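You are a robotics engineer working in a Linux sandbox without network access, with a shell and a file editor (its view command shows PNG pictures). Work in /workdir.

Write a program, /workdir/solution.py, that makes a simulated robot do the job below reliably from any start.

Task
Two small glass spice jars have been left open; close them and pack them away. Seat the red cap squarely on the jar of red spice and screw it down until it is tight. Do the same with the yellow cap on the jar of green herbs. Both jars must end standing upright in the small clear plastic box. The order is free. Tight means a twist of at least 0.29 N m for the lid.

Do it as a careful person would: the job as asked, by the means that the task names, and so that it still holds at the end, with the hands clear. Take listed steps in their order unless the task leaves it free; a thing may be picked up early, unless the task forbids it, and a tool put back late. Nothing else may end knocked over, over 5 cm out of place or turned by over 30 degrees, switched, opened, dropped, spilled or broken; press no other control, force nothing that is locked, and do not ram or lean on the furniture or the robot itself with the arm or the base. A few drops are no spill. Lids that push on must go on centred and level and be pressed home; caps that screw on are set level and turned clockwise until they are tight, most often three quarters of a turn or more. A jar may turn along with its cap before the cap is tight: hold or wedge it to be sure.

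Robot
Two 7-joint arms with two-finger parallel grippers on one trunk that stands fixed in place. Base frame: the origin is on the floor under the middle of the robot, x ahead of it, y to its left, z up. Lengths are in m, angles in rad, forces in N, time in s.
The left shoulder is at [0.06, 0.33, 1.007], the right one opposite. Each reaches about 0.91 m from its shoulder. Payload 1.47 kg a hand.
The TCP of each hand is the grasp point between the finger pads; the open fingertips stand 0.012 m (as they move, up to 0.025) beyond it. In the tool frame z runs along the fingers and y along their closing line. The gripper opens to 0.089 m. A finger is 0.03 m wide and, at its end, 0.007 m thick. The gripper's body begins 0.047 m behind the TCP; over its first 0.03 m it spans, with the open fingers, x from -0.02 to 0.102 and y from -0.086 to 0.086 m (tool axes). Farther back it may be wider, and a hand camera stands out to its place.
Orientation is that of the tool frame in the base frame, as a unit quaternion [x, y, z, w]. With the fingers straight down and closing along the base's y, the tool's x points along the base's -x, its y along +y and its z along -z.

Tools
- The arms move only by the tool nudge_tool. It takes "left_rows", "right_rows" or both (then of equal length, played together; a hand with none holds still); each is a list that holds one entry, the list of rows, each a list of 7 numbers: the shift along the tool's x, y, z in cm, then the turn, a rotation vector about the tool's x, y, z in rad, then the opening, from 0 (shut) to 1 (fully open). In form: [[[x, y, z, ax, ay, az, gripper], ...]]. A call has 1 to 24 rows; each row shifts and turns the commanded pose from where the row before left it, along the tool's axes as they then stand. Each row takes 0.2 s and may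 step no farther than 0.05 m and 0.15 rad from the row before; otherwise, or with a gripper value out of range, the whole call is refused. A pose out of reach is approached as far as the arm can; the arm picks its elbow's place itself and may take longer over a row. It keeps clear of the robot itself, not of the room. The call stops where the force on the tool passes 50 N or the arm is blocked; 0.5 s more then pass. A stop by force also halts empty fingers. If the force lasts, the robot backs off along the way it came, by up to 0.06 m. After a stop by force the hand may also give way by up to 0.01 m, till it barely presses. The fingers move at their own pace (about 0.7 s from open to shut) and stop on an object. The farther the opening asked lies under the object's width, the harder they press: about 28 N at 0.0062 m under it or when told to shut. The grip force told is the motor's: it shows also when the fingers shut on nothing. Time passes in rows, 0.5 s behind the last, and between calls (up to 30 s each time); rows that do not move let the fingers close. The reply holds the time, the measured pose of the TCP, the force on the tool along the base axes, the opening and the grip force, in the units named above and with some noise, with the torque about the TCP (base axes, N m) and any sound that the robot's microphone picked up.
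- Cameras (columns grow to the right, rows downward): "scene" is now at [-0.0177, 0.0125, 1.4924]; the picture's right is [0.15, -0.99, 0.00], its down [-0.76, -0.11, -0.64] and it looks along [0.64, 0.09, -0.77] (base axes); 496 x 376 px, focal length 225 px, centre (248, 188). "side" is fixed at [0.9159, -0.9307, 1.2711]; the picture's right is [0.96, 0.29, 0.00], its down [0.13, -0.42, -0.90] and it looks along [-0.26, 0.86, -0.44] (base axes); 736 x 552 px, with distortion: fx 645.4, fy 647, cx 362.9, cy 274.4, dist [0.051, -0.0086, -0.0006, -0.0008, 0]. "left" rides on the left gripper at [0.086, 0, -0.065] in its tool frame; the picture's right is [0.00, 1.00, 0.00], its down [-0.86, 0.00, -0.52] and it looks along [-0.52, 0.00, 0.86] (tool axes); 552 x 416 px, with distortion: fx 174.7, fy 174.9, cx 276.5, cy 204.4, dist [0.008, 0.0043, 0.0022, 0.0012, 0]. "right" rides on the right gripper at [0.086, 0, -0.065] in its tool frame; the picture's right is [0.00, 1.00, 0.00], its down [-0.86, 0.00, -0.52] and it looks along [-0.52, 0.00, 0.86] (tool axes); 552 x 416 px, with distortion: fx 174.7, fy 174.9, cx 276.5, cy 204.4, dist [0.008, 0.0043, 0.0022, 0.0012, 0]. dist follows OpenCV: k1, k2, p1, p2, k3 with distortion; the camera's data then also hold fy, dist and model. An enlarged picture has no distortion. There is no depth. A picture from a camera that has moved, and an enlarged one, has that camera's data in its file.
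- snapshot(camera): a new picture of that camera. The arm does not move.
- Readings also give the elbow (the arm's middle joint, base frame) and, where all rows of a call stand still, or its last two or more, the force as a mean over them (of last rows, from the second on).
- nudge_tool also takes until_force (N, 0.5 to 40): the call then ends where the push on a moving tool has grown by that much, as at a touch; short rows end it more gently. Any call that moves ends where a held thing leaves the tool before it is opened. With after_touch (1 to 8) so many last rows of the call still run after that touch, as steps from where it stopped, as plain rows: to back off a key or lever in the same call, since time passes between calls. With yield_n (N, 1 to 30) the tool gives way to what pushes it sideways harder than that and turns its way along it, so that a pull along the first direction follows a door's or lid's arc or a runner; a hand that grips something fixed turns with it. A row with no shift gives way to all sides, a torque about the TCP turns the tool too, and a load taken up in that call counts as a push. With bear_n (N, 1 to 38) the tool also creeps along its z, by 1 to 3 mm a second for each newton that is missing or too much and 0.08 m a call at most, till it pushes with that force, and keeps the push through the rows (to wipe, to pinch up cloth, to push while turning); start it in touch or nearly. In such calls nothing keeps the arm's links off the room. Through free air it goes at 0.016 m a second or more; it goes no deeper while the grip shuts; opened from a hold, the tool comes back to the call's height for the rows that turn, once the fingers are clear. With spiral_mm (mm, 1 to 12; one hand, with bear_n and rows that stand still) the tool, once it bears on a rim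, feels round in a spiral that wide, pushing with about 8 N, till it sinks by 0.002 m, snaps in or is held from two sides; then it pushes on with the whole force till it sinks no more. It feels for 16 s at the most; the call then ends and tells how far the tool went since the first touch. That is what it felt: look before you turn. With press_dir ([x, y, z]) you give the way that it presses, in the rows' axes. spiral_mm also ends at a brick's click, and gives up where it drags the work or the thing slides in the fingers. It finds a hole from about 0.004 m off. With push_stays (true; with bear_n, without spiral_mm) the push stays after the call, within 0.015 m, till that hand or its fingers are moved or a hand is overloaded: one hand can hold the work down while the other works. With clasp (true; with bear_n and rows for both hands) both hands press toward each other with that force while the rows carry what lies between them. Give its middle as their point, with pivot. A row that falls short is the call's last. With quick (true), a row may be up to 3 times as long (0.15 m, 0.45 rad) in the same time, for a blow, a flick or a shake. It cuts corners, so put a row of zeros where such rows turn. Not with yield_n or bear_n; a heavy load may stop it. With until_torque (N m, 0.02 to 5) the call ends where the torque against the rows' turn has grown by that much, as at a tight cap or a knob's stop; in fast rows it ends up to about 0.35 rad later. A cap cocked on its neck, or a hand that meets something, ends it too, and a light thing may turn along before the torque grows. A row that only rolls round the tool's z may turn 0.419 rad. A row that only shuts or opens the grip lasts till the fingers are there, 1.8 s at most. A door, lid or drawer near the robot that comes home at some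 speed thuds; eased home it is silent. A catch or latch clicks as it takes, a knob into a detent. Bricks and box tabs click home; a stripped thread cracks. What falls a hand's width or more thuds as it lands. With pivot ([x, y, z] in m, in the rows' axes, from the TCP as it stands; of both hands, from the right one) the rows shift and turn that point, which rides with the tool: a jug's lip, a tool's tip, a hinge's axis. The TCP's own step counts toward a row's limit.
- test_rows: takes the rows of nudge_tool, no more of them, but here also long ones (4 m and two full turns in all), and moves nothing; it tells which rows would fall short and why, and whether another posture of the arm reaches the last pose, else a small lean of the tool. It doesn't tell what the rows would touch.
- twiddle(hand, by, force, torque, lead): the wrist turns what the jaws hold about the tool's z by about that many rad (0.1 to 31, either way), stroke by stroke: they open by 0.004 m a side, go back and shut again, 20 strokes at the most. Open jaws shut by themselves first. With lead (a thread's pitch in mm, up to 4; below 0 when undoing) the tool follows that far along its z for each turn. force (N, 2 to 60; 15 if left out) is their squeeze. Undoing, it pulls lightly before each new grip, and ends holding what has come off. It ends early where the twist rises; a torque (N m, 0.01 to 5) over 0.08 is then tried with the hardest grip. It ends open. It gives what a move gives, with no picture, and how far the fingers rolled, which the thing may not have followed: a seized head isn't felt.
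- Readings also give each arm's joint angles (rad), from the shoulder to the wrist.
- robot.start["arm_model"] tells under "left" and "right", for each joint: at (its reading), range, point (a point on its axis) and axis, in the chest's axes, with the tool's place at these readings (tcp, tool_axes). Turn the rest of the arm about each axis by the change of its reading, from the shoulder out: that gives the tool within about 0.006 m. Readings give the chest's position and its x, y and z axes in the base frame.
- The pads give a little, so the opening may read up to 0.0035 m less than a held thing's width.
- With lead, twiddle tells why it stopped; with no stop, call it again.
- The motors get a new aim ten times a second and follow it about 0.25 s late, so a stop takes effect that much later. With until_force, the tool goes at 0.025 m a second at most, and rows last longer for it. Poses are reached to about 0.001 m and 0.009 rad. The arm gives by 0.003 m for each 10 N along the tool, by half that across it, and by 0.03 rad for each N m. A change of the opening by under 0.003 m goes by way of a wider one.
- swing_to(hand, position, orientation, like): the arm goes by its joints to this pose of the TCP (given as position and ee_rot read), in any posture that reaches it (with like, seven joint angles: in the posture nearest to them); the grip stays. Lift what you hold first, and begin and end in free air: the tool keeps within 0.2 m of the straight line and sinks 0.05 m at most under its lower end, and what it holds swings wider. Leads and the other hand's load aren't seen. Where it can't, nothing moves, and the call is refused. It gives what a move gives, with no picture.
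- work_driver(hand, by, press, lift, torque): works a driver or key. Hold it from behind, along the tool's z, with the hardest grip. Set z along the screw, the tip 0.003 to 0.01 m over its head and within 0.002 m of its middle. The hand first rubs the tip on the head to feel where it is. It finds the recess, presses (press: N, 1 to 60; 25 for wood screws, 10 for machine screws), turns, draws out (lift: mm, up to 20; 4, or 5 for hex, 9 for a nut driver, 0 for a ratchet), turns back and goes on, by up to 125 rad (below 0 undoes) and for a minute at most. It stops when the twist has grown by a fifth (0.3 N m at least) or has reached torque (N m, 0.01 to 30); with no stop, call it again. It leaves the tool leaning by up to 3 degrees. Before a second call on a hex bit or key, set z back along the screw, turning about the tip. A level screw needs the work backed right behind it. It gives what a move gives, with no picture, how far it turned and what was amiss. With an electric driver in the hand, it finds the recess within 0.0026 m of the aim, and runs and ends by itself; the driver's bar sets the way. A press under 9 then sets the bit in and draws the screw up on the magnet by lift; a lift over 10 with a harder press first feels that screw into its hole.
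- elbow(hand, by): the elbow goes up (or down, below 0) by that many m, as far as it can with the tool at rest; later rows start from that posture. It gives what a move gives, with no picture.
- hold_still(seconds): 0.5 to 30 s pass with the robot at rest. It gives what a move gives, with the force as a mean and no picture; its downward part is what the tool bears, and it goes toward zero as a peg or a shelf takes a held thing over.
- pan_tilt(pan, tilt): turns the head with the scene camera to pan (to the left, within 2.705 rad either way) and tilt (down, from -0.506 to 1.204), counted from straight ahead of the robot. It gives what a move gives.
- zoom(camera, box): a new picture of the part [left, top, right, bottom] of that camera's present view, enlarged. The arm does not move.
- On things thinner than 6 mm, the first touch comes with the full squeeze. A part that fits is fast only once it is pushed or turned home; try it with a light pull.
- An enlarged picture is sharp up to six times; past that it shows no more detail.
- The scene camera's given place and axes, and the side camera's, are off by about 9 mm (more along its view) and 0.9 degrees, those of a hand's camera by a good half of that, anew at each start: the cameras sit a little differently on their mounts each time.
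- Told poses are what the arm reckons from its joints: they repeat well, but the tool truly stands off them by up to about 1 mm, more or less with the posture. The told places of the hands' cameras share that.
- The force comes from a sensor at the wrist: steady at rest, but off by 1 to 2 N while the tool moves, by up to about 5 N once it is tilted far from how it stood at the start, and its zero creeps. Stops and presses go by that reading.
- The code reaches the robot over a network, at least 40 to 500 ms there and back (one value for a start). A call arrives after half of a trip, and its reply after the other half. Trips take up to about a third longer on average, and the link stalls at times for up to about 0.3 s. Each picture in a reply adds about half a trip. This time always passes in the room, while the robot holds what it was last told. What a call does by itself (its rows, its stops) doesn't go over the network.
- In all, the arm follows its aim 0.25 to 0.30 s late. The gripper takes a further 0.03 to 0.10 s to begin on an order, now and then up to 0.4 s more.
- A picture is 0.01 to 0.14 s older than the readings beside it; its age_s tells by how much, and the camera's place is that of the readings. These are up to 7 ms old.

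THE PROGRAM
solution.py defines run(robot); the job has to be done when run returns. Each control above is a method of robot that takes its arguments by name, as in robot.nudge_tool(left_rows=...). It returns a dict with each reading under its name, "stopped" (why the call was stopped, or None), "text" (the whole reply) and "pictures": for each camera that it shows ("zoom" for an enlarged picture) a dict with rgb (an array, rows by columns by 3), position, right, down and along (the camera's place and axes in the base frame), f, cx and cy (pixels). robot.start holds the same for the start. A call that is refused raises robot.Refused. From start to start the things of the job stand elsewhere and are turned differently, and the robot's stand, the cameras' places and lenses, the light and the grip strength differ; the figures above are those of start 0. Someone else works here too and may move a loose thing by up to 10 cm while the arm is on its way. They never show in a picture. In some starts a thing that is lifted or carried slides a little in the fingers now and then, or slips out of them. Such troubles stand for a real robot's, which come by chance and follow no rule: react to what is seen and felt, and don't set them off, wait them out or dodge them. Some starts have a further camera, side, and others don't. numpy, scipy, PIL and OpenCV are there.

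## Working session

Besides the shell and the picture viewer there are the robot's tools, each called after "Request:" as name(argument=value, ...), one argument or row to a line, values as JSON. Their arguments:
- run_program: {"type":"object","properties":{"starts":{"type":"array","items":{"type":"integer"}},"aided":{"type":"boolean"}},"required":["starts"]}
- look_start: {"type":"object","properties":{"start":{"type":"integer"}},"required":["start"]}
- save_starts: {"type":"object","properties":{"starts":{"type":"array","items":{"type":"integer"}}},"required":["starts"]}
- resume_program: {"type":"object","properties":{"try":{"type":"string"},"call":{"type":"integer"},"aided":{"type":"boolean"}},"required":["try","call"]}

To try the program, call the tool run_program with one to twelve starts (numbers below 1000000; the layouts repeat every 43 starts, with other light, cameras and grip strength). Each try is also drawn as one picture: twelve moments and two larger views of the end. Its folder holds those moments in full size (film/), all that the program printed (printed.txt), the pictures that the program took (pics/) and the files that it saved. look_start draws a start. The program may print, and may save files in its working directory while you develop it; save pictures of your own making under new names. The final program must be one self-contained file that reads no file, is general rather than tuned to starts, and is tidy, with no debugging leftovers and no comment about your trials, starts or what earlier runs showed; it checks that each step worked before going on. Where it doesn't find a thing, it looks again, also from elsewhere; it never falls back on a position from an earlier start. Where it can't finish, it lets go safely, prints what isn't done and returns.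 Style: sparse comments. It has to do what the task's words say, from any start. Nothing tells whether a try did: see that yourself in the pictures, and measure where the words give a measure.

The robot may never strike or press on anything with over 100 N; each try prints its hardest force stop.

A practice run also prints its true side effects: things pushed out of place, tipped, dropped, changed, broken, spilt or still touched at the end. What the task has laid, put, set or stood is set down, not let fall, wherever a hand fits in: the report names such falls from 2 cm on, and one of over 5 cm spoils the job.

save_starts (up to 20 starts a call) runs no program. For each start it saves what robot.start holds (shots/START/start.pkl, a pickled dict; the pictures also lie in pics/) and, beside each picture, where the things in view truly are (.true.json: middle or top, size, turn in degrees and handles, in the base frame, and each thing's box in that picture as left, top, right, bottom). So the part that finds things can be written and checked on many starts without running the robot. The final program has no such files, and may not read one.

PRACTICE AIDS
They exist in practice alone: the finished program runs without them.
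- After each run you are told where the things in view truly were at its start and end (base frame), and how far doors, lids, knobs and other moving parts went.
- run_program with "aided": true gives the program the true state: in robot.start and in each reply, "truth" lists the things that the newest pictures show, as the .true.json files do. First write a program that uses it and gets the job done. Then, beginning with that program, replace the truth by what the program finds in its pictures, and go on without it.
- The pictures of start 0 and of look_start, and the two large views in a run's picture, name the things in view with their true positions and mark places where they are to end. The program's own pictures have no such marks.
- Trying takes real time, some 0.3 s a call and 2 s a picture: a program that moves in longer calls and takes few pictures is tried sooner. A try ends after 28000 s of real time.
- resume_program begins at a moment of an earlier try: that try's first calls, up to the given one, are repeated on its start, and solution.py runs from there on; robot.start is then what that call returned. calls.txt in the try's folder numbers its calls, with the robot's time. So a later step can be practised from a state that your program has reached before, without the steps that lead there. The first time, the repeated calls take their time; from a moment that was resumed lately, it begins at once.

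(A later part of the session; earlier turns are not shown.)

```bash
cd /workdir && cat src/c3_room.py src/d_plan.py src/e_look.py
```

```text
def patches(mask, least):
    labels, _ = ndimage.label(mask)
    return [labels == k for k, size in enumerate(np.bincount(labels.ravel())) if k and size > least]


class Room:
    """The table, the job's things, and as obstacles all the space through which no view has seen bare wood."""

    CELL, TALL = 0.01, 0.16

    def __init__(self, level, things):
        self.level, self.things, self.field = level, things, None
        self.grid = plane(np.arange(-0.1, 1.3, self.CELL / 2), np.arange(-1.3, 1.0, self.CELL / 2), level)
        self.voxels = self.grid[::2, ::2, None] + (np.arange(self.CELL / 2, self.TALL, self.CELL)[:, None] * UP)
        self.bare, self.cover = np.zeros((2, *self.grid.shape[:2]))
        self.free = np.zeros(self.voxels.shape[:3])
        self.known = np.zeros(self.grid.shape[:2], bool)

    def carve(self, view):
        wood = cv2.erode(view.colour("table") * view.open, np.ones((2, 2)))
        pixels = view.project(self.grid)
        self.bare += view.read(wood, pixels)
        self.cover += view.read(view.open, pixels) / np.linalg.norm(self.grid - view.eye, axis=2) ** 3
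        solid = self.free < 0.9
        self.free[solid] += view.at(wood, self.voxels[solid])

    def wood(self):
        pieces = patches(ndimage.binary_opening(self.bare > 0.9, iterations=5), 400)
        if not pieces:
            raise Failed("no table is in view")
        largest = max(piece.sum() for piece in pieces)
        return np.any([piece for piece in pieces if piece.sum() > 0.2 * largest], 0)

    def bounds(self):
        spots = self.grid[self.wood(), :2]
        return spots.min(0) - 0.05, spots.max(0) + 0.05

    def update(self):
        sides = spatial.ConvexHull(self.grid[self.wood(), :2][::3]).equations
        beyond = self.grid[..., :2] @ sides[:, :2].T + sides[:, 2]
        self.edge = -beyond.max(2)
        aisle = (beyond[..., sides[:, 2] > 0].max(2) > -0.015) & ((self.cover > 0) | (self.grid[..., 0] < 0.2))
        for thing in self.things:
            if thing.p is not None:
                self.known |= thing.covers(self.grid, 0.02)
        taken = sum(patches((self.bare < 0.9) & ~self.known & ~aisle, 12), np.zeros_like(aisle))
        glass = self.under_glass(taken & (self.edge > 0.02))
        taken |= glass > 0
        self.bulky = sum(patches(taken & (self.edge > 0.02), 800), np.zeros_like(aisle))
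        tops = ((self.free < 0.9) * np.arange(1, self.free.shape[2] + 1)).max(2)
        self.tops = np.maximum(tops, 2 + glass[::2, ::2] / self.CELL) * ndimage.binary_dilation(taken)[::2, ::2]
        self.field = (ndimage.distance_transform_edt(np.arange(30) >= self.tops[..., None]) - 0.5) * self.CELL

    def under_glass(self, taken):
        """Wood within a thin round rim lies under a glass lid: the height to allow for it."""
        height = np.zeros(taken.shape)
        for patch in patches(taken, 150):
            spots = self.grid[patch, :2]
            middle, radius = cv2.minEnclosingCircle(spots.astype(np.float32))
            if 0.07 < radius < 0.17 and np.median(np.linalg.norm(spots - middle, axis=1)) > 0.82 * radius:
                height = np.maximum(height, 0.4 * (radius - np.linalg.norm(self.grid[..., :2] - middle, axis=2)))
        return height

    def floor(self, thing, places):
        """The height that the thing would rest on at these places."""
        box = self.things[-1]
        inside = box.covers(places, 0) if box.p is not None and thing is not box else np.zeros(len(places))
        return self.level + BOX_BASE * inside

    def read(self, chart, places):
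        index = (places[:, :2] - self.grid[0, 0, :2]).T / (self.CELL / 2)
        return ndimage.map_coordinates(chart.astype(float), index, order=1)

    def distance(self, points, skip=()):
        """From points to the nearest thing on the table."""
        if self.field is None:
            return points[..., 2] - self.level - self.TALL
        index = (points - self.voxels[0, 0, 0]) / self.CELL
        distance = ndimage.map_coordinates(self.field, np.moveaxis(index, -1, 0), order=1, mode="nearest")
        for thing in self.things:
            if thing.p is not None and thing not in skip:
                distance = np.minimum(distance, thing.distance(points))
        return distance

    def gap(self, centres, radii, skip=(), skimming=False):
        """Smallest gap of each stack of balls. The table's height is well known, so a hand at work may skim it."""
        over = centres[..., 2] - radii - self.level
        return np.minimum(self.distance(centres, skip) - radii, 8 * over + 0.008 if skimming else over).min(1)

    def free_places(self, thing):
        """Places where the thing could stand, and how far they are from the table's edge and from other things."""
        places = self.grid[::6, ::6][self.edge[::6, ::6] > 0.05]
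        room = np.minimum(self.read(self.edge, places), self.distance(places + 0.015 * UP, [thing]))
        free = (room > 0.045) & (self.floor(thing, places) == self.level)
        return places[free], room[free]


def apart(centres, radii, others, sizes):
    """Smallest gap between each stack of balls and the other balls."""
    others = np.broadcast_to(others, (1, *others.shape[-2:])) if others.ndim == 2 else others
    square = (centres ** 2).sum(2)[:, :, None] + (others ** 2).sum(2)[:, None] - 2 * centres @ others.swapaxes(1, 2)
    return (np.sqrt(np.maximum(square, 0)) - radii[:, None] - sizes).min((1, 2))


def between(p0, R0, p1, R1):
    """Poses along straight moves, for stacks of poses."""
    angle = turn_of(R0.swapaxes(1, 2) @ R1)
    n = int(max(np.linalg.norm(p1 - p0, axis=1).max() / 0.025, np.linalg.norm(angle, axis=1).max() / 0.2)) + 1
    return [(p0 + t * (p1 - p0), R0 @ turn(t * angle)) for t in np.arange(1, n + 1) / n]


class Plan:
    def __init__(self, index, poses, postures, ease, score):
        self.index, self.poses, self.postures, self.ease, self.score = index, poses, postures, ease, score


def by_path(plans):
    """The plans in groups that follow the same path."""
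    return [[plan for plan in plans if plan.index == index] for index in dict.fromkeys(plan.index for plan in plans)]


class Planner:
    """Finds postures and ways that keep an arm clear of the room, of itself and of the other arm."""

    LINKS, TRUNK = 25, 11
    MAST = np.array(line([-0.06, 0, 0.8], [-0.04, 0, 1.5], 12, 0.07))

    def __init__(self, room):
        self.room, self.random = room, np.random.default_rng(0)

    def clearance(self, arm, q, hand, other, skip=(), skimming=False):
        centres, radii = arm.balls(q, hand)
        links, trunk = self.LINKS, self.TRUNK
        return np.minimum.reduce([
            self.room.gap(centres[:, links:], radii[links:], skip, skimming),
            self.room.gap(centres[:, 7:links], radii[7:links], skip) - 0.01,
            apart(centres[:, 7:], radii[7:], self.MAST[:, :3], self.MAST[:, 3]),
            apart(centres[:, 19:], radii[19:], centres[:, :trunk - 3], radii[:trunk - 3]),
            0.8 - (np.abs(centres[..., 1]) + radii)[:, :links - 6].max(1),
            apart(centres[:, 7:links], radii[7:links], *other) - 0.01,
            apart(centres[:, links:], radii[links:], *other) + 0.012])

    def ease(self, arm, q, hand, other, skip):
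        """From 0 (just possible) to 1 (ample room all round)."""
        return np.minimum.reduce([self.clearance(arm, q, hand, other, skip, True) / 0.03, (arm.slack(q) - 0.06) / 0.4,
                                  (0.6485 - arm.stretch(q)) / 0.012, np.ones(len(q))])

    def plans(self, arm, paths, hands, liking=None, other=None, tried=40):
        """Ways along the paths (lists of poses joined by straight moves), the best first.

        hands gives, for the move to each pose, the hand's balls and the things that it may touch.
        """
        if not paths:
            return []
        P = np.array([[p for p, _ in path] for path in paths])
        A = np.array([[R for _, R in path] for path in paths])
        liking = np.zeros(len(paths)) if liking is None else np.array(liking, float)
        other = other or arm.other.shape()
        legs = [[(P[:, 0], A[:, 0])]] + [between(P[:, k - 1], A[:, k - 1], P[:, k], A[:, k]) for k in range(1, P.shape[1])]
        wrist = np.linalg.norm(P - 0.247 * A[..., 2] - arm.shoulder, axis=2)
        room = np.minimum((0.725 - wrist.max(1)) / 0.012, 1)
        close = spatial.distance.cdist(other[0], P.reshape(-1, 3)[::7]).min(1).argsort()
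        near = [column[close[:40]] for column in other]
        for leg, (hand, skip) in zip(legs, hands):
            for p, R in leg:
                alive = room > 0
                if alive.any():
                    centres = placed(hand[:, :3], p[alive], R[alive])
                    gap = np.minimum(self.room.gap(centres, hand[:, 3], skip, True), apart(centres, hand[:, 3], *near) + 0.012)
                    room[alive] = np.minimum(room[alive], gap / 0.03)
        index = np.argsort(-(room + liking))
        index = index[room[index] > 0][:tried]
        if not len(index):
            return []
        seeds = max(16, min(60, 500 // len(index)))
        q = self.random.uniform(0.8 * arm.low, 0.8 * arm.high, (len(index), seeds, 7))
        q[:, 0], q[:, 1:4] = arm.q, arm.q + self.random.normal(0, 0.5, (len(index), 3, 7))
        q, index = q.reshape(-1, 7), np.repeat(index, seeds)
        q, fine = arm.solve(q, P[index, 0], A[index, 0], 40)
        effort = 0.04 * np.linalg.norm((q - arm.q) * [1.5, 1.5, 1, 1, 0.7, 0.7, 0.4], axis=1)
        ease, postures = np.where(fine, 1.0, -1.0), np.zeros((len(q), 0, 7))
        for k, (leg, (hand, skip)) in enumerate(zip(legs, hands)):
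            for p, R in leg:
                keep = np.argsort(-(np.minimum(ease, room[index]) + liking[index] - effort))
                keep = keep[ease[keep] > 0][:200 if k else None]
                if not len(keep):
                    return []
                q, index, effort, ease, postures = q[keep], index[keep], effort[keep], ease[keep], postures[keep]
                after, fine = arm.solve(q, p[index], R[index], 6)
                fine &= np.abs(after - q).max(1) < 0.45
                q = after
                ease = np.where(fine, np.minimum(ease, self.ease(arm, q, hand, other, skip)), -1)
            postures = np.concatenate([postures, q[:, None]], 1)
        score = ease + liking[index] - effort
        return [Plan(index[i], paths[index[i]], postures[i], ease[i], score[i]) for i in np.argsort(-score) if ease[i] > 0]

    def route(self, arm, goal):
        """Postures that lead from the present one to the goal, with the hand above whatever is as tall as a jar."""
        hand, other, start = arm.hand(), arm.other.shape(), arm.q

        def margins(q):
            centres, radii = arm.balls(q, hand)
            height = (centres[..., 2] - radii)[:, self.LINKS:].min(1) - self.room.level
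            return np.array([self.clearance(arm, q, hand, other), height - JAR_H + 0.02])

        ends = margins(np.array([start, goal]))

        def free(a, b):
            q = np.linspace(a, b, int(np.abs(b - a).max() / 0.04) + 2)
            near = np.array([np.abs(q - start).max(1), np.abs(q - goal).max(1)])
            needed = np.minimum((ends[..., None] - 0.004 + 0.05 * near).min(1), 0.04)
            return all((margins(q[k::4]) > needed[:, k::4]).all() for k in range(min(4, len(q))))

        if free(start, goal):
            return [goal]
        vias = (start + goal) / 2 + self.random.normal(0, 1, (600, 7)) * np.linspace(0.15, 1.0, 600)[:, None]
        vias = vias[(arm.slack(vias) > 0.1) & (margins(vias).min(0) > 0.05)]
        vias = vias[np.argsort(np.linalg.norm(vias - start, axis=1) + np.linalg.norm(vias - goal, axis=1))]
        outward, inward = [], []
        for via in vias[:200]:
            first, last = free(start, via), free(via, goal)
            if first and last:
                return [via, goal]
            outward += [via] * first
            inward += [via] * last
        for a in outward[:12]:
            for b in inward[:12]:
                if free(a, b):
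                    return [a, b, goal]
        return None

    def travel(self, arm, plans):
        """Bring the arm to the beginning of the best plan that it can get to."""
        missed = []
        for plan in plans:
            goal = plan.postures[0]
            if len(missed) > 7 or any(np.abs(goal - q).max() < 0.3 for q in missed):
                continue
            route = self.route(arm, goal)
            if route:
                steps = [np.linspace(a, b, int(np.abs(b - a).max() / 1.3) + 2)[1:] for a, b in zip([arm.q] + route, route)]
                if all(arm.swing(q) for q in np.vstack(steps)):
                    return plan
            missed.append(goal)
        raise Blocked(f"there is no clear way for the {arm.side} arm")


class Scout:
    """Looks at the table with the hands' cameras."""

    def __init__(self, link, arms, things):
        self.link, self.arms, self.things = link, arms, things
        self.room = Room(USUAL_TABLE, things)
        self.planner, self.focus = Planner(self.room), None

    def view(self, arm, picture=None):
        """A new view of the table; what the arms hide is left out."""
        picture = picture or self.link.call("snapshot", camera=arm.side)["pictures"][arm.side]
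        view = View(picture, arm.side, arm.mount, arm.cast, [each.shape() for each in self.arms])
        self.room.carve(view)
        return view

    def close_up(self, arm):
        """A new view of what is between the fingers."""
        return View(self.link.call("snapshot", camera=arm.side)["pictures"][arm.side], arm.side, arm.mount, arm.cast)

    def check(self, views, thing, expected):
        """Make sure that the thing stands about where expected, and that nothing near it has been moved."""
        self.focus = expected
        if not thing.confirm(views, self.room) or np.linalg.norm(thing.p - expected) > 0.018:
            raise Failed(f"the {thing.name} is not where it was")
        for other in self.near(thing.p):
            if other is not thing and other.strayed(views, self.room):
                raise Failed(f"the {other.name} has been moved")

    def near(self, place):
        return [thing for thing in self.things if thing.p is not None and np.linalg.norm(thing.p - place) < 0.25]

    def park(self, arm):
        side = np.sign(arm.shoulder[1])
        places = [arm.shoulder + offset for offset in ([0.26, 0.08 * side, 0.10], [0.30, 0.12 * side, 0.12])]
        if min(np.linalg.norm(arm.p - place) for place in places) > 0.02:
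            paths = [[(place, facing(azimuth, DOWN))] for place in places for azimuth in COMPASS]
            self.planner.travel(arm, self.planner.plans(arm, paths, [(arm.hand(), ())]))

    def look_at(self, arm, target, aside, pitch, distance):
        """A view of the target from about this direction, counted from the shoulder's, in a list; none if out of reach."""
        self.park(arm.other)
        radial = bearing(target - arm.shoulder)
        choices = lattice([0, -0.3, 0.3, -0.6, 0.6], [0, -0.17, 0.17], [0, 0.06, 0.12, 0.2])
        axes = [facing(radial + aside + yaw, pitch + lean) for yaw, lean, _ in choices]
        paths = [[(target - back * heading(radial) - R @ (distance * GAZE + CAMERA), R)] for R, back in zip(axes, choices[:, 2])]
        plans = self.planner.plans(arm, paths, [(arm.hand(), ())], -np.abs(choices) @ [1, 1.4, 3])
        try:
            self.planner.travel(arm, [plan for plan in plans if plan.ease > 0.5])
        except Blocked:
            return []
        return [self.view(arm)]

    def reachable(self, arm):
        return self.room.wood() & (np.linalg.norm((self.room.grid - arm.shoulder)[..., :2], axis=2) < 0.85)

    def look_further(self, arm):
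        """A view of the part of the table that has been seen least."""
        wanted = ndimage.binary_erosion(self.reachable(arm), iterations=8)
        cover = np.where(wanted, ndimage.uniform_filter(self.room.cover, 17), np.inf)
        return self.look_at(arm, self.room.grid.reshape(-1, 3)[cover.argmin()], 0, 0.8, 0.4) if wanted.any() else []

    def survey(self):
        pictures = self.link.robot.start["pictures"]
        views = [self.view(arm, pictures[arm.side]) for arm in self.arms]
        self.room.carve(View(pictures["scene"]))
        for arm in self.arms[::-1]:
            middle = self.room.grid[self.reachable(arm)].mean(0)
            for direction in ((1.3, 0.84, 0.40), (0, 0.96, 0.42), (-1.3, 0.84, 0.40), (np.pi, DOWN, 0.38)):
                views += self.look_at(arm, middle, *direction)
            views += self.look_further(arm)
        mounts, level = calibrate(views, self.room.level)
        self.room = self.planner.room = Room(level, self.things)
        for arm in self.arms:
            own = [view for view in views if view.side == arm.side]
            arm.mount, arm.cast = mounts[arm.side], np.median([view.cast for view in own], 0)
            for view in own:
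                view.cast, view.maps = arm.cast, {}
                self.room.carve(view)
        self.room.update()
        for thing in self.things:
            thing.find(views, self.room)
        self.room.update()

    def nearest(self, place):
        return min(self.arms, key=lambda arm: np.linalg.norm(arm.shoulder - place))

    def tour(self, place):
        """Ever more views: first about the place, if there is one, then of all the table, then from other sides."""
        if place is not None:
            arm = self.nearest(place)
            yield self.look_at(arm, place, 0.8, 1.0, 0.32) + self.look_at(arm, place, -0.8, 1.0, 0.32)
            yield self.look_at(arm, place, np.pi, DOWN, 0.34)
        self.room.cover[self.room.edge > 0] = 1e-3
        for arm in self.arms * 2:
            yield self.look_further(arm) + self.look_further(arm)

    def seek(self, missing):
        """Look until the missing things, and all near the place last worked at, are found anew, upright or not."""
        near = [] if self.focus is None else self.near(self.focus)
        things, views = [thing for thing in self.things if thing in missing + near], []
        for more in self.tour(self.focus):
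            views = views[-4:] + more
            self.room.update()
            if len(views) > 1:
                things = [thing for thing in things if not thing.find(views, self.room, thing.TILTS)]
            if not things:
                break
        for thing in things:
            thing.p = None
        self.room.update()
```

```bash
cd /workdir && cat src/f_job.py
```

```text
HOLD = 0.175, 0.0474, 0.009
CAP_GRIP, HOVER, SEATED, STROKE = 0.0265, 0.139, 0.088, 0.6
TIGHT, ENOUGH = 0.38, 0.33
WIDE, LOOSE = 0.066, 0.053
SKIM, OVER_RIM = 0.016, BOX_H + 0.025


def way_in(p, R):
    """Three poses that lead to this one."""
    level = np.hypot(*R[:2, 2])
    steps = (0.08 + 0.02 * level, 0.07 + 0.04 * level), (0.055, 0.01 * level), (0, 0)
    return [(p - back * R[:, 2] + up * UP, R) for back, up in steps]


def gripping(foot, axes, pitch, height, depth):
    """The way in, from behind the thing's x axis, to a grip on it."""
    R = axes @ facing(0, pitch)
    return way_in(foot + height * axes[:, 2] - depth * R[:, 2], R)


def over(place, height, azimuth):
    return place + height * UP, facing(azimuth, DOWN)


def apart_on_table(places, place):
    return np.linalg.norm((places - place)[..., :2], axis=-1)


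def best_of(places, likings, count):
    return [(places[i], likings[i]) for i in np.argsort(-likings)[:count]]


class Hands:
    """Takes things, carries them and sets them down."""

    def __init__(self, arms, scout):
        self.arms, self.scout, self.planner = arms, scout, scout.planner

    room = property(lambda self: self.scout.room)

    def take(self, arm, thing, plans, opening):
        """Go in along a plan's first three poses, looking on the way, and grip."""
        p0, R0 = thing.p, thing.R

        def adapted(p, R):
            return thing.p + thing.R @ R0.T @ (p - p0), thing.R @ R0.T @ R

        self.scout.focus = thing.p
        arm.grip(opening)
        plan = self.planner.travel(arm, plans)
        for pose in plan.poses[:2]:
            arm.move(*adapted(*pose))
            self.scout.check([self.scout.view(arm)], thing, p0)
        arm.move(*adapted(*plan.poses[2]), step=0.012, until_force=8)
        arm.shut_on(thing)
        thing.p = thing.p - arm.R[:, 1] * ((thing.middle - arm.p) @ arm.R[:, 1])
        return plan

    def lift(self, arm, thing, height):
        arm.load, thing.p = Load(thing, arm.here, (thing.p, thing.R)), None
        arm.load.trail.append(arm.here)
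        self.carry(arm, [(arm.p + height * UP, arm.R)])

    def carry(self, arm, poses):
        for p, R in poses:
            try:
                arm.move(p, R, step=0.015)
            finally:
                self.scout.focus = np.append(arm.p[:2], self.room.level)
            if not arm.holds():
                raise Failed(f"the {arm.load.thing.name} slipped out of the {arm.side} hand")
            arm.load.trail.append((p, R))

    def set_down(self, arm, floor):
        """Lower the load until it rests, at about that height, and let go of it."""
        def gap():
            balls = arm.load.balls()
            return (arm.p[2] + balls[:, :3] @ arm.R[2] - balls[:, 3]).min() - floor

        thing = arm.load.thing
        if gap() > 0.02:
            arm.move(arm.p - (gap() - 0.015) * UP, step=0.005, until_force=6)
        if not arm.lower(gap() + 0.012) or not arm.holds() or gap() > 0.012:
            raise Failed(f"the {thing.name} did not come to rest where it should")
        pose = arm.load.pose(*arm.here)
        arm.load = None
        self.withdraw(arm)
        return pose

    def withdraw(self, arm):
        if arm.holds():
            arm.grip(arm.width + 0.011)
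        for pose in way_in(*arm.here)[1::-1]:
            arm.move(*pose, step=0.012)

    def let_go(self, arm):
        """Take any load back the way it came, set it down, and get the hand clear of the table."""
        if arm.load:
            while len(arm.load.trail) > 1 and arm.holds() and not arm.towards(*arm.load.trail.pop(), step=0.015):
                pass
            if arm.holds():
                arm.lower(0.15)
            arm.load = None
        if arm.holds() or arm.p[2] < self.room.level + 0.14:
            try:
                self.withdraw(arm)
            except Failed:
                arm.towards(arm.p + 0.1 * UP, step=0.01, until_force=10)

    def routes(self, load, start, goal, clear):
        """Ways for the load from one pose to another: low at first, then up to the clear height, over and down."""
        away = (start[0] - goal[0]) * [1, 1, 0]
        far = np.linalg.norm(away)
        vias = [goal[0] + min(near, 0.8 * far) * heading(bearing(away) + swerve)
                for near, swerve in ((0.14, 0), (0.2, 0), (0.14, 0.7), (0.14, -0.7), (0.22, 0.7), (0.22, -0.7))]
        for via in vias + [goal[0] + away]:
            for low in (SKIM, 0.045, OVER_RIM, CLOSED_H + 0.025):
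                high = max(low, clear)
                feet = (start[0] + low * UP, start[1]), (via + low * UP, goal[1]), (via + high * UP, goal[1]), (goal[0] + high * UP, goal[1])
                lengths = apart_on_table(start[0], via), apart_on_table(goal[0], via)
                yield [load.tool(*foot) for foot in feet], -(2 + 6 * lengths[0]) * low - 6 * lengths[1] * high - 0.3 * (sum(lengths) - far)

    def ways(self, arm, thing, grip, targets, clear):
        """Plans for this arm and grip, with the thing's pose at the end of each."""
        wide, loose = (hand_balls(WIDE), (thing,)), (hand_balls(2 * thing.radius + 0.01), (thing,))
        half_steps = np.arange(24) * np.pi / 12
        tilt = np.pi / 2 if thing.tilt > 2 else 0.0
        X = lattice([0], [0], half_steps, [tilt])
        rests = [(foot, axes @ turn(roll * UP)) for foot, axes in zip(*thing.poses(X, 0)) for roll in {0, 2 * tilt}]
        goals = [(place + foot, axes) for place, _ in targets for foot, axes in rests]
        likings = np.repeat([liking for _, liking in targets], len(rests))
        likings -= likings.max()
        ends = by_path(self.planner.plans(arm, [gripping(*goal, *grip) for goal in goals], [loose] * 3, likings))[:6]
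        if not ends:
            return []
        starts = [(thing.p, thing.R @ turn(roll * UP)) for roll in half_steps]
        paths, likes, endings = [], [], []
        for first, *_ in by_path(self.planner.plans(arm, [gripping(*start, *grip) for start in starts], [wide] * 3))[:8]:
            load = Load(thing, first.poses[2], starts[first.index])
            laden = np.vstack([hand_balls(2 * thing.radius), load.balls()]), (thing,)
            for last, *_ in ends:
                spin = np.linalg.norm(turn_of(first.poses[2][1].T @ last.poses[2][1]))
                for route, liking in self.routes(load, starts[first.index], goals[last.index], clear):
                    paths.append(first.poses + route + last.poses[::-1])
                    likes.append(liking + likings[last.index] - 0.06 * spin)
                    endings.append(last.index)
        if not paths:
            return []
        plans = self.planner.plans(arm, paths, [wide] * 3 + [loose] + [laden] * 3 + [loose] * 3, likes)
        for plan in plans:
            plan.goal, plan.merit = goals[endings[plan.index]], min(plan.ease, 0.6) + likes[plan.index]
        return plans

    def transfer_plans(self, thing, targets, clear):
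        """An arm, and its ways to move a thing to one of the targets, which are places with likings."""
        options = []
        for rank, grip in enumerate(thing.grips()):
            for arm in self.arms:
                plans = self.ways(arm, thing, grip, targets, clear)
                options += [(plans[0].merit - 0.01 * rank, arm, plans)] if plans else []
            if options and max(options, key=first_of)[0] > 0.33 - 0.03 * rank:
                break
        if not options:
            raise Blocked(f"there is no way to move the {thing.name}")
        return max(options, key=first_of)[1:]

    def transfer(self, thing, targets, into=None):
        """Move a thing to one of the targets, on the table or in the box."""
        thing.moves += 1
        arm, plans = self.transfer_plans(thing, targets, OVER_RIM if into else SKIM)
        plan = self.take(arm, thing, plans, WIDE)
        (foot, axes), seen = plan.goal, into and into.p
        self.lift(arm, thing, plan.poses[3][0][2] - plan.poses[2][0][2])
        self.carry(arm, plan.poses[4:5])
        for pose in plan.poses[5:7]:
            self.carry(arm, [pose])
            if into:
                self.scout.check([self.scout.view(arm)], into, seen)
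        foot = foot + (into.p - seen if into else 0)
        arm.load.refit(arm, self.scout.close_up(arm))
        held = arm.load.pose(*arm.here)
        self.carry(arm, [arm.load.tool([*foot[:2], held[0][2]], turn(np.cross(held[1][:, 2], axes[:, 2])) @ held[1])])
        self.set_down(arm, self.room.floor(thing, foot[None])[0])
        thing.p, thing.R = foot, turn(bearing(axes[:, 2]) * UP) @ turn([0, np.arccos(np.clip(axes[2, 2], -1, 1)), 0])
        self.scout.check([self.scout.view(arm)], thing, foot)
        self.room.update()


class Capping:
    """One hand holds a jar on the table from the side, the other sets the cap on and screws it down."""

    def __init__(self, hands):
        self.hands, self.scout, self.planner = hands, hands.scout, hands.planner

    room = property(lambda self: self.scout.room)

    def plans(self, capper, jar, place, azimuth, fetch, other=None):
        """Ways to work over the jar at that place, if need be after fetching the cap."""
        cap = jar.cap
        work = [over(place, HOVER, azimuth)] + [over(place, SEATED + CAP_GRIP, azimuth + a) for a in (0, -STROKE, STROKE, 0)]
        work.append(over(place, 0.19, azimuth))
        loose = [(hand_balls(LOOSE), (jar, cap))] * 6
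        if not fetch:
            return self.planner.plans(capper, [work[-1:] + work], loose[:1] + loose, other=other)
        paths, liking = [], []
        for pick, side, height in lattice(COMPASS, [0, -0.8, 0.8, -1.6, 1.6], [CAP_GRIP + SKIM, HOVER, 0.19]):
            beside = place + 0.09 * heading(azimuth + side)
            paths.append(way_in(*over(cap.p, CAP_GRIP, pick)) + [
                over(cap.p, height, pick), over(beside, height, azimuth), over(beside, max(height, HOVER), azimuth), *work])
            liking.append(-2 * height - 0.03 * abs(wrap(pick - azimuth)) - np.linalg.norm(beside - cap.p))
        wide, shut = (hand_balls(WIDE), (cap,)), (hand_balls(2 * CAP_R), (cap,))
        load = Load(cap, over(cap.p, CAP_GRIP, 0), (cap.p, cap.R))
        laden = np.vstack([shut[0], load.balls()]), (cap,)
        return self.planner.plans(capper, paths, [wide] * 3 + [shut, laden, laden] + loose, liking, other)

    def holds(self, jar, targets, fetch):
        """Ways to hold the jar at one of the targets so that the other hand can cap it: ease, holder, plans, place."""
        hands, options = [(hand_balls(OPEN), (jar,) if fetch else (jar, jar.cap))] * 3, []
        for holder in self.hands.arms:
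            capper = holder.other
            if fetch and apart_on_table(jar.cap.p, capper.shoulder) > 0.72:
                continue
            choices = [(place, azimuth, liking - ramp(apart_on_table(place, capper.shoulder), 0.665, 0.72))
                       for place, liking in targets if apart_on_table(place, capper.shoulder) < 0.72
                       for azimuth in bearing(place - holder.shoulder) + np.linspace(-2, 2, 21)]
            paths = [gripping(place, turn(azimuth * UP), *HOLD) for place, azimuth, _ in choices]
            for plans in by_path(self.planner.plans(holder, paths, hands, [choice[2] for choice in choices]))[:4]:
                place, azimuth, liking = choices[plans[0].index]
                cappings = self.plans(capper, jar, place, azimuth, fetch, holder.shape(plans[0].postures[2], hand_balls(2 * JAR_R)))
                if cappings:
                    ease = min(plans[0].ease, cappings[0].ease, 0.6)
                    options.append((ease + 0.5 * liking, ease, holder, plans, place))
                    if ease == 0.6:
                        break
        return [option[1:] for option in sorted(options, key=first_of, reverse=True)]

    def stations(self, jar):
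        """Roomy places for the jar, with likings."""
        places, room = self.room.free_places(jar)
        shift = apart_on_table(places, jar.p)
        likings = 0.4 * ramp(room, 0.04, 0.11) - 2 * shift
        return best_of(places[shift > 0.025], likings[shift > 0.025], 120)

    def cap_places(self, jar, holder, plan):
        """Places from which the cap is easy to fetch while the jar is held so."""
        places, room = self.room.free_places(jar.cap)
        centres, radii = holder.shape(plan.postures[2], hand_balls(OPEN))
        gap = (apart_on_table(places[:, None], centres) - radii).min(1)
        likings = (ramp(gap, 0.02, 0.12) + 0.4 * ramp(room, 0.04, 0.1) - apart_on_table(places, jar.cap.p)
                   - 2 * apart_on_table(places, jar.p) - 2 * ramp(apart_on_table(places, holder.other.shoulder), 0.65, 0.72))
        return best_of(places, likings, 6)

    def next_step(self, jars):
        """The jar to go on with, and the step: to cap it, or first to move its cap or itself to where there is room."""
        def cap_it(jar):
            for ease, holder, plans, _ in self.holds(jar, [(jar.p, 0)], not jar.capped)[:1]:
                yield ease, lambda: self.close(jar, holder, plans)

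        def move_cap(jar):
            for ease, holder, plans, _ in [] if jar.capped else self.holds(jar, [(jar.p, 0)], False)[:1]:
                yield ease - 0.17 * (1 + jar.cap.moves), lambda: self.hands.transfer(jar.cap, self.cap_places(jar, holder, plans[0]))

        def move_jar(jar):
            for ease, _, _, place in self.holds(jar, self.stations(jar), False)[:1]:
                yield ease - 0.22 * (1 + jar.moves), lambda: self.hands.transfer(jar, [(place, 0)])

        options = []
        for way, enough in ((cap_it, 0.43), (move_cap, 0.38), (move_jar, 0.38)):
            for jar in jars:
                options += [(merit - 0.1 * jar.setbacks, merit, jar, step) for merit, step in way(jar)]
                if options and max(options, key=first_of)[0] > enough - 1e-6:
                    return max(options, key=first_of)[2:]
        if not options:
            raise Blocked("there is no room to cap a jar")
        return max(options, key=first_of)[2:]

    def close(self, jar, holder, plans):
        capper, hands = holder.other, self.hands
        hands.take(holder, jar, plans, OPEN)
        azimuth = bearing(holder.R[:, 2])
        plans = self.plans(capper, jar, jar.p, azimuth, not jar.capped)
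        if jar.capped:
            capper.grip(LOOSE)
            self.planner.travel(capper, plans)
            capper.move(*over(jar.p, SEATED + CAP_GRIP, azimuth), step=0.01, until_force=8)
            capper.shut_on(jar.cap)
        else:
            mouth = jar.mouth(self.scout.close_up(holder))
            plan = hands.take(capper, jar.cap, plans, WIDE)
            hands.lift(capper, jar.cap, plan.poses[3][0][2] - plan.poses[2][0][2])
            hands.carry(capper, plan.poses[4:7])
            self.seat(capper, jar, mouth)
        self.screw(capper, jar, azimuth)
        capper.grip(WIDE)
        capper.move(*over(jar.p, 0.19, azimuth))
        self.scout.park(capper)
        hands.withdraw(holder)

    def seat(self, capper, jar, mouth):
        """Line the cap up with the jar's mouth in the holder's view, and feel it on."""
        load = capper.load

        def sunk():
            return mouth[2] - load.pose(*capper.here)[0][2]

        for _ in range(3):
            for _ in range(3):
                if not load.refit(capper, self.scout.close_up(capper.other)):
                    raise Failed(f"the {jar.cap.name} is not to be seen over the jar")
                foot, axes = load.pose(*capper.here)
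                capper.move(*load.tool(mouth + 0.008 * UP, turn(np.cross(axes[:, 2], UP)) @ axes), step=0.005)
                if apart_on_table(foot, mouth) < 0.001 and axes[2, 2] > np.cos(0.04):
                    break
            capper.lower(0.026, 2.5)
            if sunk() < 0.007:
                capper.follow([capper.here] * 6, bear_n=6, spiral_mm=6)
            if not capper.holds():
                raise Failed(f"the {jar.cap.name} slipped out of the {capper.side} hand")
            if sunk() > 0.007:
                foot = capper.p + capper.R @ (load.p * [1, 0, 1])
                jar.p, jar.turned, capper.load = np.append(foot[:2], jar.p[2]), 0.0, None
                return jar.wear_cap(True)
            capper.move(capper.p + (sunk() + 0.01) * UP)
        raise Failed(f"the {jar.cap.name} does not go on")

    def wind(self, arm, axis, angle, **options):
        """Turn the hand clockwise about the vertical through the axis."""
        p, R = arm.here
        n = int(abs(angle) / 0.1) + 1
        spins = [turn(-angle * k / n * UP) for k in range(1, n + 1)]
        return arm.follow([(axis + spin @ (p - axis), spin @ R) for spin in spins], **options)

    def screw(self, capper, jar, azimuth):
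        def left_to_turn():
            return wrap(bearing(capper.R[:, 0]) - azimuth) + STROKE

        rest = capper.twist()
        for _ in range(12):
            before = left_to_turn()
            self.wind(capper, jar.p, before, bear_n=5, until_torque=0.12)
            twist, firm = capper.twist() - rest, 0
            while twist < TIGHT and firm < 6 and left_to_turn() > 0.02:
                self.wind(capper, jar.p, np.clip(0.5 * (TIGHT - twist), 0.025, min(0.1, left_to_turn())))
                twist = capper.twist() - rest
                firm += twist > ENOUGH
            jar.turned += before - left_to_turn()
            if twist >= TIGHT or firm > 2:
                jar.tight = True
                return
            capper.grip(LOOSE)
            capper.move(*over(jar.p, SEATED + CAP_GRIP, azimuth + STROKE))
            rest = capper.twist()
            capper.shut_on(jar.cap)
        raise Failed(f"the {jar.cap.name} does not get tight")


class Job:
    def __init__(self, robot):
        link = Link(robot)
        self.arms = left, right = Arm(link, "left"), Arm(link, "right")
        left.other, right.other = right, left
        self.jars, self.box = [Jar("spice", Cap("red")), Jar("herbs", Cap("yellow"))], Box()
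        self.scout = Scout(link, self.arms, [*self.jars, *(jar.cap for jar in self.jars), self.box])
        self.hands = Hands(self.arms, self.scout)
        self.capping = Capping(self.hands)

    room = property(lambda self: self.scout.room)

    def packed(self, jar):
        return jar.p is not None and self.box.p is not None and jar.upright and self.box.covers(jar.p, -0.015)

    def done(self, jar):
        return jar.tight and self.packed(jar)

    def needs(self, jar):
        return [self.box, jar] + [jar.cap] * (not jar.capped)

    def park(self):
        for arm in sorted(self.arms, key=lambda arm: -arm.p[2]):
            self.scout.park(arm)

    def slots(self):
        """Free places in the box, with likings: the far end is best filled first."""
        box = self.box
        along = box.R[:, 0] * np.sign(box.R[:, 0] @ (box.p - self.scout.nearest(box.p).shoulder))
        taken = [(jar.p - box.p) @ along for jar in self.jars if self.packed(jar)]
        offsets = [(0.036, 0.0), (0.027, -0.05), (0.018, -0.2), (-0.036, -0.5), (-0.027, -0.55), (-0.018, -0.7)]
        if taken:
            offsets = [(o, 6 * abs(o - taken[0])) for o, _ in offsets if abs(o - taken[0]) > 0.05]
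        return [(box.p + o * along + BOX_BASE * UP, liking) for o, liking in offsets]

    def set_aside(self, thing, towards):
        """Stand the thing on a roomy place of the table."""
        places, room = self.room.free_places(thing)
        likings = 0.6 * ramp(room, 0.04, 0.11) - 2 * apart_on_table(places, towards)
        self.hands.transfer(thing, best_of(places, likings, 40)[::4])

    def pack(self, jar):
        box = self.box
        self.scout.check(self.scout.look_at(self.scout.nearest(box.p), box.p, 0, 1.1, 0.3), box, box.p)
        self.room.update()
        self.park()
        self.hands.transfer(jar, self.slots(), box)

    def next_step(self, jars):
        for jar in jars:
            for thing in self.needs(jar):
                if not thing.upright:
                    return jar, lambda: self.set_aside(thing, thing.middle)
        for jar in jars:
            if jar.tight:
                return jar, lambda: self.pack(jar)
        return self.capping.next_step(jars)

    def review(self):
        """Look from two sides whether the packed jars still stand in the box."""
        box, arm = self.box, self.scout.nearest(self.box.p)
        views = self.scout.look_at(arm, box.p, 0.5, 1.1, 0.3) + self.scout.look_at(arm, box.p, -0.5, 1.1, 0.3)
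        for thing in [box] + [jar for jar in self.jars if self.packed(jar)]:
            self.scout.check(views, thing, thing.p)

    def free_hands(self):
        for arm in sorted(self.arms, key=lambda arm: -arm.p[2]):
            self.hands.let_go(arm)
        self.park()

    def missing(self):
        return [thing for jar in self.jars for thing in self.needs(jar) if thing.p is None]

    def advance(self):
        """Do the next step; tell whether there was one left."""
        self.park()
        jars = [jar for jar in self.jars if not self.done(jar) and jar.setbacks < 6
                and all(thing.p is not None for thing in self.needs(jar))]
        if jars:
            jar, step = self.next_step(jars)
            jar.setbacks += 1
            step()
            jar.setbacks -= 1
        elif self.missing():
            raise Failed(f"the {self.missing()[0].name} is nowhere to be seen")
        else:
            self.review()
        return bool(jars)

    def work(self):
        self.scout.survey()
        troubles, unsure = 0, bool(self.missing())
        for _ in range(40):
            try:
                if unsure:
                    self.free_hands()
                    self.scout.seek(self.missing())
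                    unsure = False
                if not self.advance():
                    return
            except Failed as why:
                troubles, unsure = troubles + 1, True
                if troubles > 10:
                    raise
                print(f"Looking again: {why}.")

    def report(self):
        for jar in self.jars:
            if not jar.tight:
                print(f"Not done: the {jar.cap.name} is not tight on the {jar.name}.")
            if not self.packed(jar):
                print(f"Not done: the {jar.name} does not stand in the box.")


def run(robot):
    job = Job(robot)
    for stage in (job.work, job.free_hands):
        try:
            stage()
        except Failed as why:
            print(f"Stopping: {why}.")
    job.report()
```

```bash
cd /workdir && cat src/x_log.py sn.py fake.py mk.sh; ls runs; ls
```

```text
# ---- development logging ----
import time, traceback, pickle
np.set_printoptions(precision=1, suppress=True, linewidth=200)
DEV = dict(n=0, truth=[], link=None, snaps=[])
def say(*a):
    with open('log.txt', 'a') as f: _print(f"[{DEV['link'].last['t']:4.0f} #{DEV['n']} s{len(DEV['snaps']) - 1}]", *a, file=f)
_print = print
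def print(*a): say('PRINT', *a); _print(*a)
_call = Link.call
def call(self, name, **k):
    DEV['link'] = self
    try: r = _call(self, name, **k)
    except Failed as e:
        say('REFUSED', name, e, [round(x, 2) for x in self.last[k['hand'] + '_joint angles']] if 'like' in k else '', [round(x, 2) for x in k.get('like', [])], k.get('hand')); raise
    DEV['n'] += 1
    if r.get('truth'): DEV['truth'] = r['truth']
    if name == 'snapshot':
        arms = DEV['job'].arms
        DEV['snaps'].append(dict(t=self.last['t'], side=k['camera'], pic=r['pictures'][k['camera']], truth=r.get('truth'), tag=None,
            state={a.side: (a.q, a.width, a.p, a.R, a.mount, a.cast) for a in arms}, level=DEV['job'].room.level))
    if name == 'swing_to' and np.abs(np.array(k['like']) - r[k['hand'] + '_joint angles']).max() > 0.3:
        say('POSTURE', k['hand'], [round(x, 2) for x in k['like']], [round(x, 2) for x in r[k['hand'] + '_joint angles']])
    extra = [l for l in r['text'].split('\n') if l and not any(l.startswith(x) for x in ('t:', 'left_', 'right_', 'chest', 'head', 'truth', 'stops so far')) and 'allow a turn' not in l and 'changed by as much' not in l and 'torque grew' not in l and name != 'snapshot']
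    if extra: say('   text', name, [e[:170] for e in extra])
    return r
Link.call = call
def true_of(thing, near):
    key = {'jar of spice': 'paprika', 'jar of herbs': 'oregano', 'box': 'food box'}.get(thing.name, 'lid')
    c = [t for t in DEV['truth'] if t['name'].startswith(key) and 'centre' in t]
    c.sort(key=lambda t: np.linalg.norm(np.array(t['centre']) - near))
    return c[0] if c else None
def err(thing, p, R=np.eye(3)):
    t = true_of(thing, p) if p is not None else None
    if t is None: return '-'
    if isinstance(thing, Box): return f"{(p - t['centre'])[:2] * 1000} yaw {(np.degrees(bearing(R[:, 0])) - t['yaw'] + 90) % 180 - 90:.1f}"
    h = CAP_H if isinstance(thing, Cap) else JAR_H
    return f"{(p + R[:, 2] * h / 2 - t['centre']) * 1000} tilt {t['tilt']}/{np.degrees(np.arccos(min(R[2, 2], 1))):.0f}"
_likeness = likeness
def likeness(*a):
    r = _likeness(*a); DEV['fit'] = r; return r
_adopt = Thing.adopt
def adopt(self, fit, p, R):
    DEV['fit'] = fit; return _adopt(self, fit, p, R)
Thing.adopt = adopt
def wrap_(cls, name, after=None, before=None):
    f = getattr(cls, name)
    def g(self, *a, **k):
        t = time.process_time()
        if before: before(self, *a, **k)
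        r = f(self, *a, **k)
        if after:
            m = after(self, r, *a, **k)
            if m: say(name, m, f'({time.process_time() - t:.0f}s)' if time.process_time() - t > 4 else '')
        return r
    setattr(cls, name, g)
def tag(*a): DEV['snaps'][-1]['tag'] = a
wrap_(Thing, 'confirm', lambda s, r, v, room: f"{s.name} {'' if r else 'FALSE '}{DEV['fit']:.2f} {err(s, s.p, s.R)}", lambda s, v, room: tag('confirm', s.name, getattr(s, 'capped', False), s.p))
wrap_(Thing, 'strayed', lambda s, r, v, room: r and f"{s.name} {err(s, s.p, s.R)}")
wrap_(Thing, 'find', lambda s, r, v, room, *a: type(s) is not Jar and f"{s.name} {'' if r else 'FALSE '}{DEV['fit']:.2f} {err(s, s.p, s.R)}")
wrap_(Jar, 'find', lambda s, r, v, room, *a: f"{s.name}{'*' * int(s.capped)} {'' if r else 'FALSE '}{DEV['fit']:.2f} {err(s, s.p, s.R)}")
wrap_(Jar, 'mouth', lambda s, r, v: (DEV.update(mouth=r), f"{err(s, r - JAR_H * UP)} body {(r - JAR_H * UP - s.p) * 1000}")[1], lambda s, v: tag('mouth', s.name, s.p))
wrap_(Load, 'refit', lambda s, r, arm, v: f"{s.thing.name} {'' if r else 'FALSE '}{DEV['fit']:.2f} d {(s.p - DEV['lp']) * 1000} err {err(s.thing, *s.pose(*arm.here))}",
      lambda s, arm, v: (DEV.update(lp=s.p), tag('refit', s.thing.name, arm.side, s.p, s.R)))
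def _take(s, r, arm, th, *a):
    R = r.poses[2][1]; m = f"{th.name} {arm.side} pitch {np.degrees(np.arcsin(np.clip(-R[2, 2], -1, 1))):.0f} z {(arm.p[2] - s.room.level) * 1000:.0f}"
    if hasattr(r, 'goal'): m += f" move {apart_on_table(r.goal[0], th.p) * 100:.0f}cm lift {(r.poses[3][0][2] - r.poses[2][0][2]) * 100:.0f}"
    return m + f" ease {r.ease:.2f} w {arm.width} F {arm.reading('gripper_force')} force {arm.reading('force')}"
wrap_(Hands, 'take', _take)
wrap_(Capping, 'seat', lambda s, r, c, jar, m: f"z {(c.p[2] - jar.p[2] - CAP_GRIP) * 1000:.1f} force {c.reading('force')} err {err(jar, jar.p)}")
wrap_(Arm, 'lower', lambda s, r, *a: f"{r} z {(s.p[2] - DEV['job'].room.level) * 1000:.1f}")
TW = []
def _tw(s, r): TW.append(f"{np.degrees(bearing(s.R[:, 0])):.0f}:{r:.2f}" + (f"/{np.linalg.norm(s.reading('force')[:2]):.0f}N" if np.linalg.norm(s.reading('force')[:2]) > 5 else ''))
wrap_(Arm, 'twist', _tw)
def _screwed(s, r, c, jar, az):
    m = f"turned {jar.turned:.2f} z {(c.p[2] - jar.p[2] - CAP_GRIP) * 1000:.1f} " + ' '.join(TW)
    if DEV['truth'] and 'mouth' in DEV:
        v = s.scout.close_up(c.other); tag('seated', jar.name, DEV['mouth'])
        x = settle([jar.top], [v], lambda X: (X, np.tile(np.eye(3), (len(X), 1, 1))), DEV['mouth'] - JAR_H * UP, [0.006, 0.006, 0.004])
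        m += f" | cap-mouth {(x + JAR_H * UP - DEV['mouth']) @ turn(az * UP) * 1000}"
    return m
wrap_(Capping, 'screw', _screwed, before=lambda *a: TW.clear())
wrap_(Scout, 'survey', lambda s, r: f"level {s.room.level:.4f}")
wrap_(Scout, 'look_at', lambda s, r, arm, *a: '' if r else f'{arm.side} FAILED {a}')
_init = Job.__init__
def init(self, robot):
    _init(self, robot); DEV['job'] = self; DEV['link'] = self.scout.link
Job.__init__ = init
_run = run
def run(robot):
    try:
        _run(robot)
    except Exception:
        say('ABORT', traceback.format_exc(limit=-3)); _print(traceback.format_exc(limit=0))
    say('cpu', round(time.process_time()))
    pickle.dump(DEV['snaps'], open('snaps.pkl', 'wb'))
"""sn.py RUN ncols idx... : montage of a run's snapshots with the true outlines"""
from dev import *
exec(boot('a_kin','b_arm','c1_view','c2_find'))
START=pickle.load(open('shots/0/start.pkl','rb'))
def snaps(run): return pickle.load(open(glob.glob(f'runs/{run}*/snaps.pkl')[0],'rb'))
CH={s:Chain(START,s) for s in ('left','right')}
def mkview(e,masked=True):
    own=[]
    for s,(q,w,p,R,m,c) in e['state'].items():
        h=hand_balls(w); own.append((h[:,:3]@R.T+p,h[:,3]))
    st=e['state'][e['side']]
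    v=View(e['pic'],e['side'],st[4],st[5],own if masked else ())
    if st[5] is not None: v.cast=st[5]
    return v
if __name__=='__main__':
    S=snaps(sys.argv[1]); ims=[]; print(len(S))
    for k in map(int,sys.argv[3:]):
        e=S[k]; v=mkview(e); im=v.rgb.copy(); im[v.open<0.5]=im[v.open<0.5]*0.8+[0,0,40]; im=im.astype(np.uint8)
        for t in e['truth'] or []:
            if t['name']=='lid': c=drum(CAP_R,-0.009,0.009)
            elif t['name'].endswith('jar'): c=np.vstack([drum(JAR_R,-0.05,0.017),ring(0.0168,0.05)])
            else: continue
            if os.environ.get('NO'): continue
            for x,y in v.project(c+t['centre'])[::2]: cv2.circle(im,(int(x*16),int(y*16)),10,(0,255,255),-1,16,4)
        cv2.putText(im,f"{k%len(S)} {e['side']} {e['t']}",(5,20),0,0.6,(0,255,0),2); ims.append(im)
    mont(ims,int(sys.argv[2]),'v/a.png')
"""Kinematic stand-in for the robot, with rooms drawn from the layouts, to test planning only."""
from dev import *
exec(boot('a_kin','b_arm','c1_view','c2_find','c3_room','d_plan','e_look','f_job'))
np.set_printoptions(precision=2,suppress=True,linewidth=200)
CACHE=pickle.load(open('cache.pkl','rb')) if not os.path.exists('T.pkl') else None
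if CACHE: pickle.dump({k:v[3] for k,v in CACHE.items()},open('T.pkl','wb'))
TT=pickle.load(open('T.pkl','rb'))
class Fake:
    class Refused(Exception): pass
    def __init__(s,n):
        s.start=pickle.load(open(f'shots/{n}/start.pkl','rb')); s.st=dict(s.start); s.C={k:Chain(s.start,k) for k in ('left','right')}; s.moved=0; s.calls=0
    def put(s,h,q):
        p,R=s.C[h].pose(q); s.moved+=np.abs(q-s.st[h+'_joint angles']).max(); s.calls+=1
        s.st.update({h+'_joint angles':q,h+'_position':p[0],h+'_ee_rot':Rotation.from_matrix(R[0]).as_quat(),'stopped':None}); return s.st
    def swing_to(s,hand,position,orientation,like): return s.put(hand,np.array(like))
    def nudge_tool(s,left_rows=None,right_rows=None,**k):
        h='left' if left_rows else 'right'; q=np.array(s.st[h+'_joint angles']); p,R=(a[0] for a in s.C[h].pose(q))
        for r in (left_rows or right_rows)[0]:
            p=p+R@r[:3]/100; R=R@turn(r[3:6]); q=s.C[h].solve(q,p,R)[0][0]
        s.st[h+'_gripper_width']=max(r[6]*OPEN,0.041)
        return s.put(h,q)
def layout(n):
    if n in TT: T=dict(TT[n])
    else:
        o=truth(n)
        if len(o['lids'])<2: o['lids']=truth(52)['lids']
        T=dict(paprika=o['paprika'][:2],oregano=o['oregano'][:2],box=o['box'],yaw=o['yaw'],red=o['lids'][0][:2],yellow=o['lids'][1][:2])
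    return {k:np.array(v,float) for k,v in T.items()}
def build(n,jiggle=None):
    T=layout(n); job=Job(Fake(n)); room=job.room
    u=unit(T['red']-T['yellow']); a=round(bearing(u)/(np.pi/4))*np.pi/4; u=heading(a)[:2]; v=heading(a+np.pi/2)[:2]
    plate=T['yellow']-0.045*u+0.31*v
    U,V=(room.grid[...,:2]-plate)@u,(room.grid[...,:2]-plate)@v
    room.edge=np.minimum.reduce([V+0.40,U+0.173,0.38-V,1.55-U])
    d=np.hypot(U,V); dl=np.hypot(U-0.315,V+0.005)
    H=np.maximum.reduce([(d<0.14)*np.clip(0.05+1.2*(0.14-d),0,0.16),(dl<0.13)*(0.02+0.4*(0.13-dl)),0.16*((U>0.59)&(V>-0.115)|(V>0.15)|(U<-0.19)&(V>-0.4)&(room.grid[...,0]>0.2)&(abs(a)>1.5))])
    room.field=(ndimage.distance_transform_edt(np.arange(30)>=np.round(H[::2,::2,None]*100))-0.5)*0.01
    room.update=lambda:None
    th=dict(zip(('paprika','oregano','red','yellow','box'),room.things))
    for k,t in th.items(): t.p=np.array([*T[k],0.76])
    job.box.R=turn(np.radians(T['yaw'])*UP)
    if jiggle is not None:
        rng=np.random.default_rng(jiggle*100+n); k=list(th)[rng.integers(4)]; t=th[k]
        for _ in range(100):
            p=t.p+rng.uniform(0.05,0.1)*heading(rng.uniform(0,6.28))
            if min(room.read(room.edge,p[None])[0],room.distance(p[None]+0.015*UP,[t])[0])>0.035 and not job.box.covers(p,0.02): t.p=p; break
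        job.jig=k
    return job
Scout.check=lambda *a:None
Scout.view=Scout.close_up=Scout.survey=lambda *a,**k:None
Jar.mouth=lambda s,v:s.p+JAR_H*UP
def _lower(s,depth,force=0): s.move(s.p-(depth-0.012+0.006*(force<3))*UP); return True
Arm.lower=_lower
def _screw(s,c,jar,az): jar.tight=True
Capping.screw=_screw
Load.refit=lambda *a:True
class Stop(Exception): pass
def _rec(s): raise Stop('recover')
Job.free_hands=_rec
Job.review=lambda s:None
OUT=[]
print_=print
def print(*a): OUT.append(str(a))
def wrap_(cls,name,after):
    f=getattr(cls,name)
    def g(s,*a,**k):
        r=f(s,*a,**k); OUT.append(after(s,r,*a,**k)); return r
    setattr(cls,name,g)
def _t(s,r,arm,th,*a):
    R=r.poses[2][1]; m=f"{th.name.split()[-1 if 'jar' in th.name else 0][:3]}:{arm.side[0]}{np.degrees(np.arcsin(np.clip(-R[2,2],-1,1))):.0f}"
    if hasattr(r,'goal'): m+=f"h{(r.poses[2][0][2]-.76)*1000:.0f}>{apart_on_table(r.goal[0],th.p)*100:.0f}cm^{(r.poses[3][0][2]-r.poses[2][0][2])*100:.0f}"
    return m+f"({r.ease:.2f})"
wrap_(Hands,'take',_t)
wrap_(Job,'pack',lambda *a:'|')
def trial(a):
    n,j=a; job=build(n,j); OUT.clear(); t=time.process_time()
    try: job.work()
    except (Failed,Stop) as e:
        import traceback; OUT.append(f'FAILED {e} '+'>'.join(f.name for f in traceback.extract_tb(e.__traceback__) if f.name not in('g','trial')))
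    return f"{n:2d} {getattr(job,'jig','')} {' '.join(OUT)} {time.process_time()-t:.0f}s"
if __name__=='__main__':
    from multiprocessing import Pool
    j=None if sys.argv[1]=='-' else int(sys.argv[1])
    with Pool(2) as p:
        for r in p.imap(trial,[(int(n),j) for n in sys.argv[2:] or range(43)]): print_(r,flush=True)
#!/bin/sh
cd /workdir
P="src/a_kin.py src/b_arm.py src/c1_view.py src/c2_find.py src/c3_room.py src/d_plan.py src/e_look.py src/f_job.py"
if [ "$1" = final ]; then cat $P > solution.py; else cat $P src/x_log.py > solution.py; fi
python3 -m py_compile solution.py && wc -l solution.py
004_start13
005_start0
006_start6
007_start6
008_start6
009_start0
009_start1
010_start12
010_start13
010_start20
010_start25
010_start27
010_start3
010_start33
010_start39
011_start6
012_start6
013_start6
014_start0
014_start1
014_start27
014_start36
016_start6
T.pkl
__pycache__
cache.pkl
dev.py
ed.py
fake.py
fake_all.txt
geo.py
lay.py
lay2.py
mk.sh
mont.py
pics
pm.py
runs
shots
sn.py
solution.py
src
src_v1
start0
t1.py
t10.py
t11.py
t12.py
t13.py
t14.py
t15.py
t16.py
t17.py
t2.py
t3.py
t4.py
t5.py
t6.py
t7.py
t8.py
t9.py
tab.py
v
```

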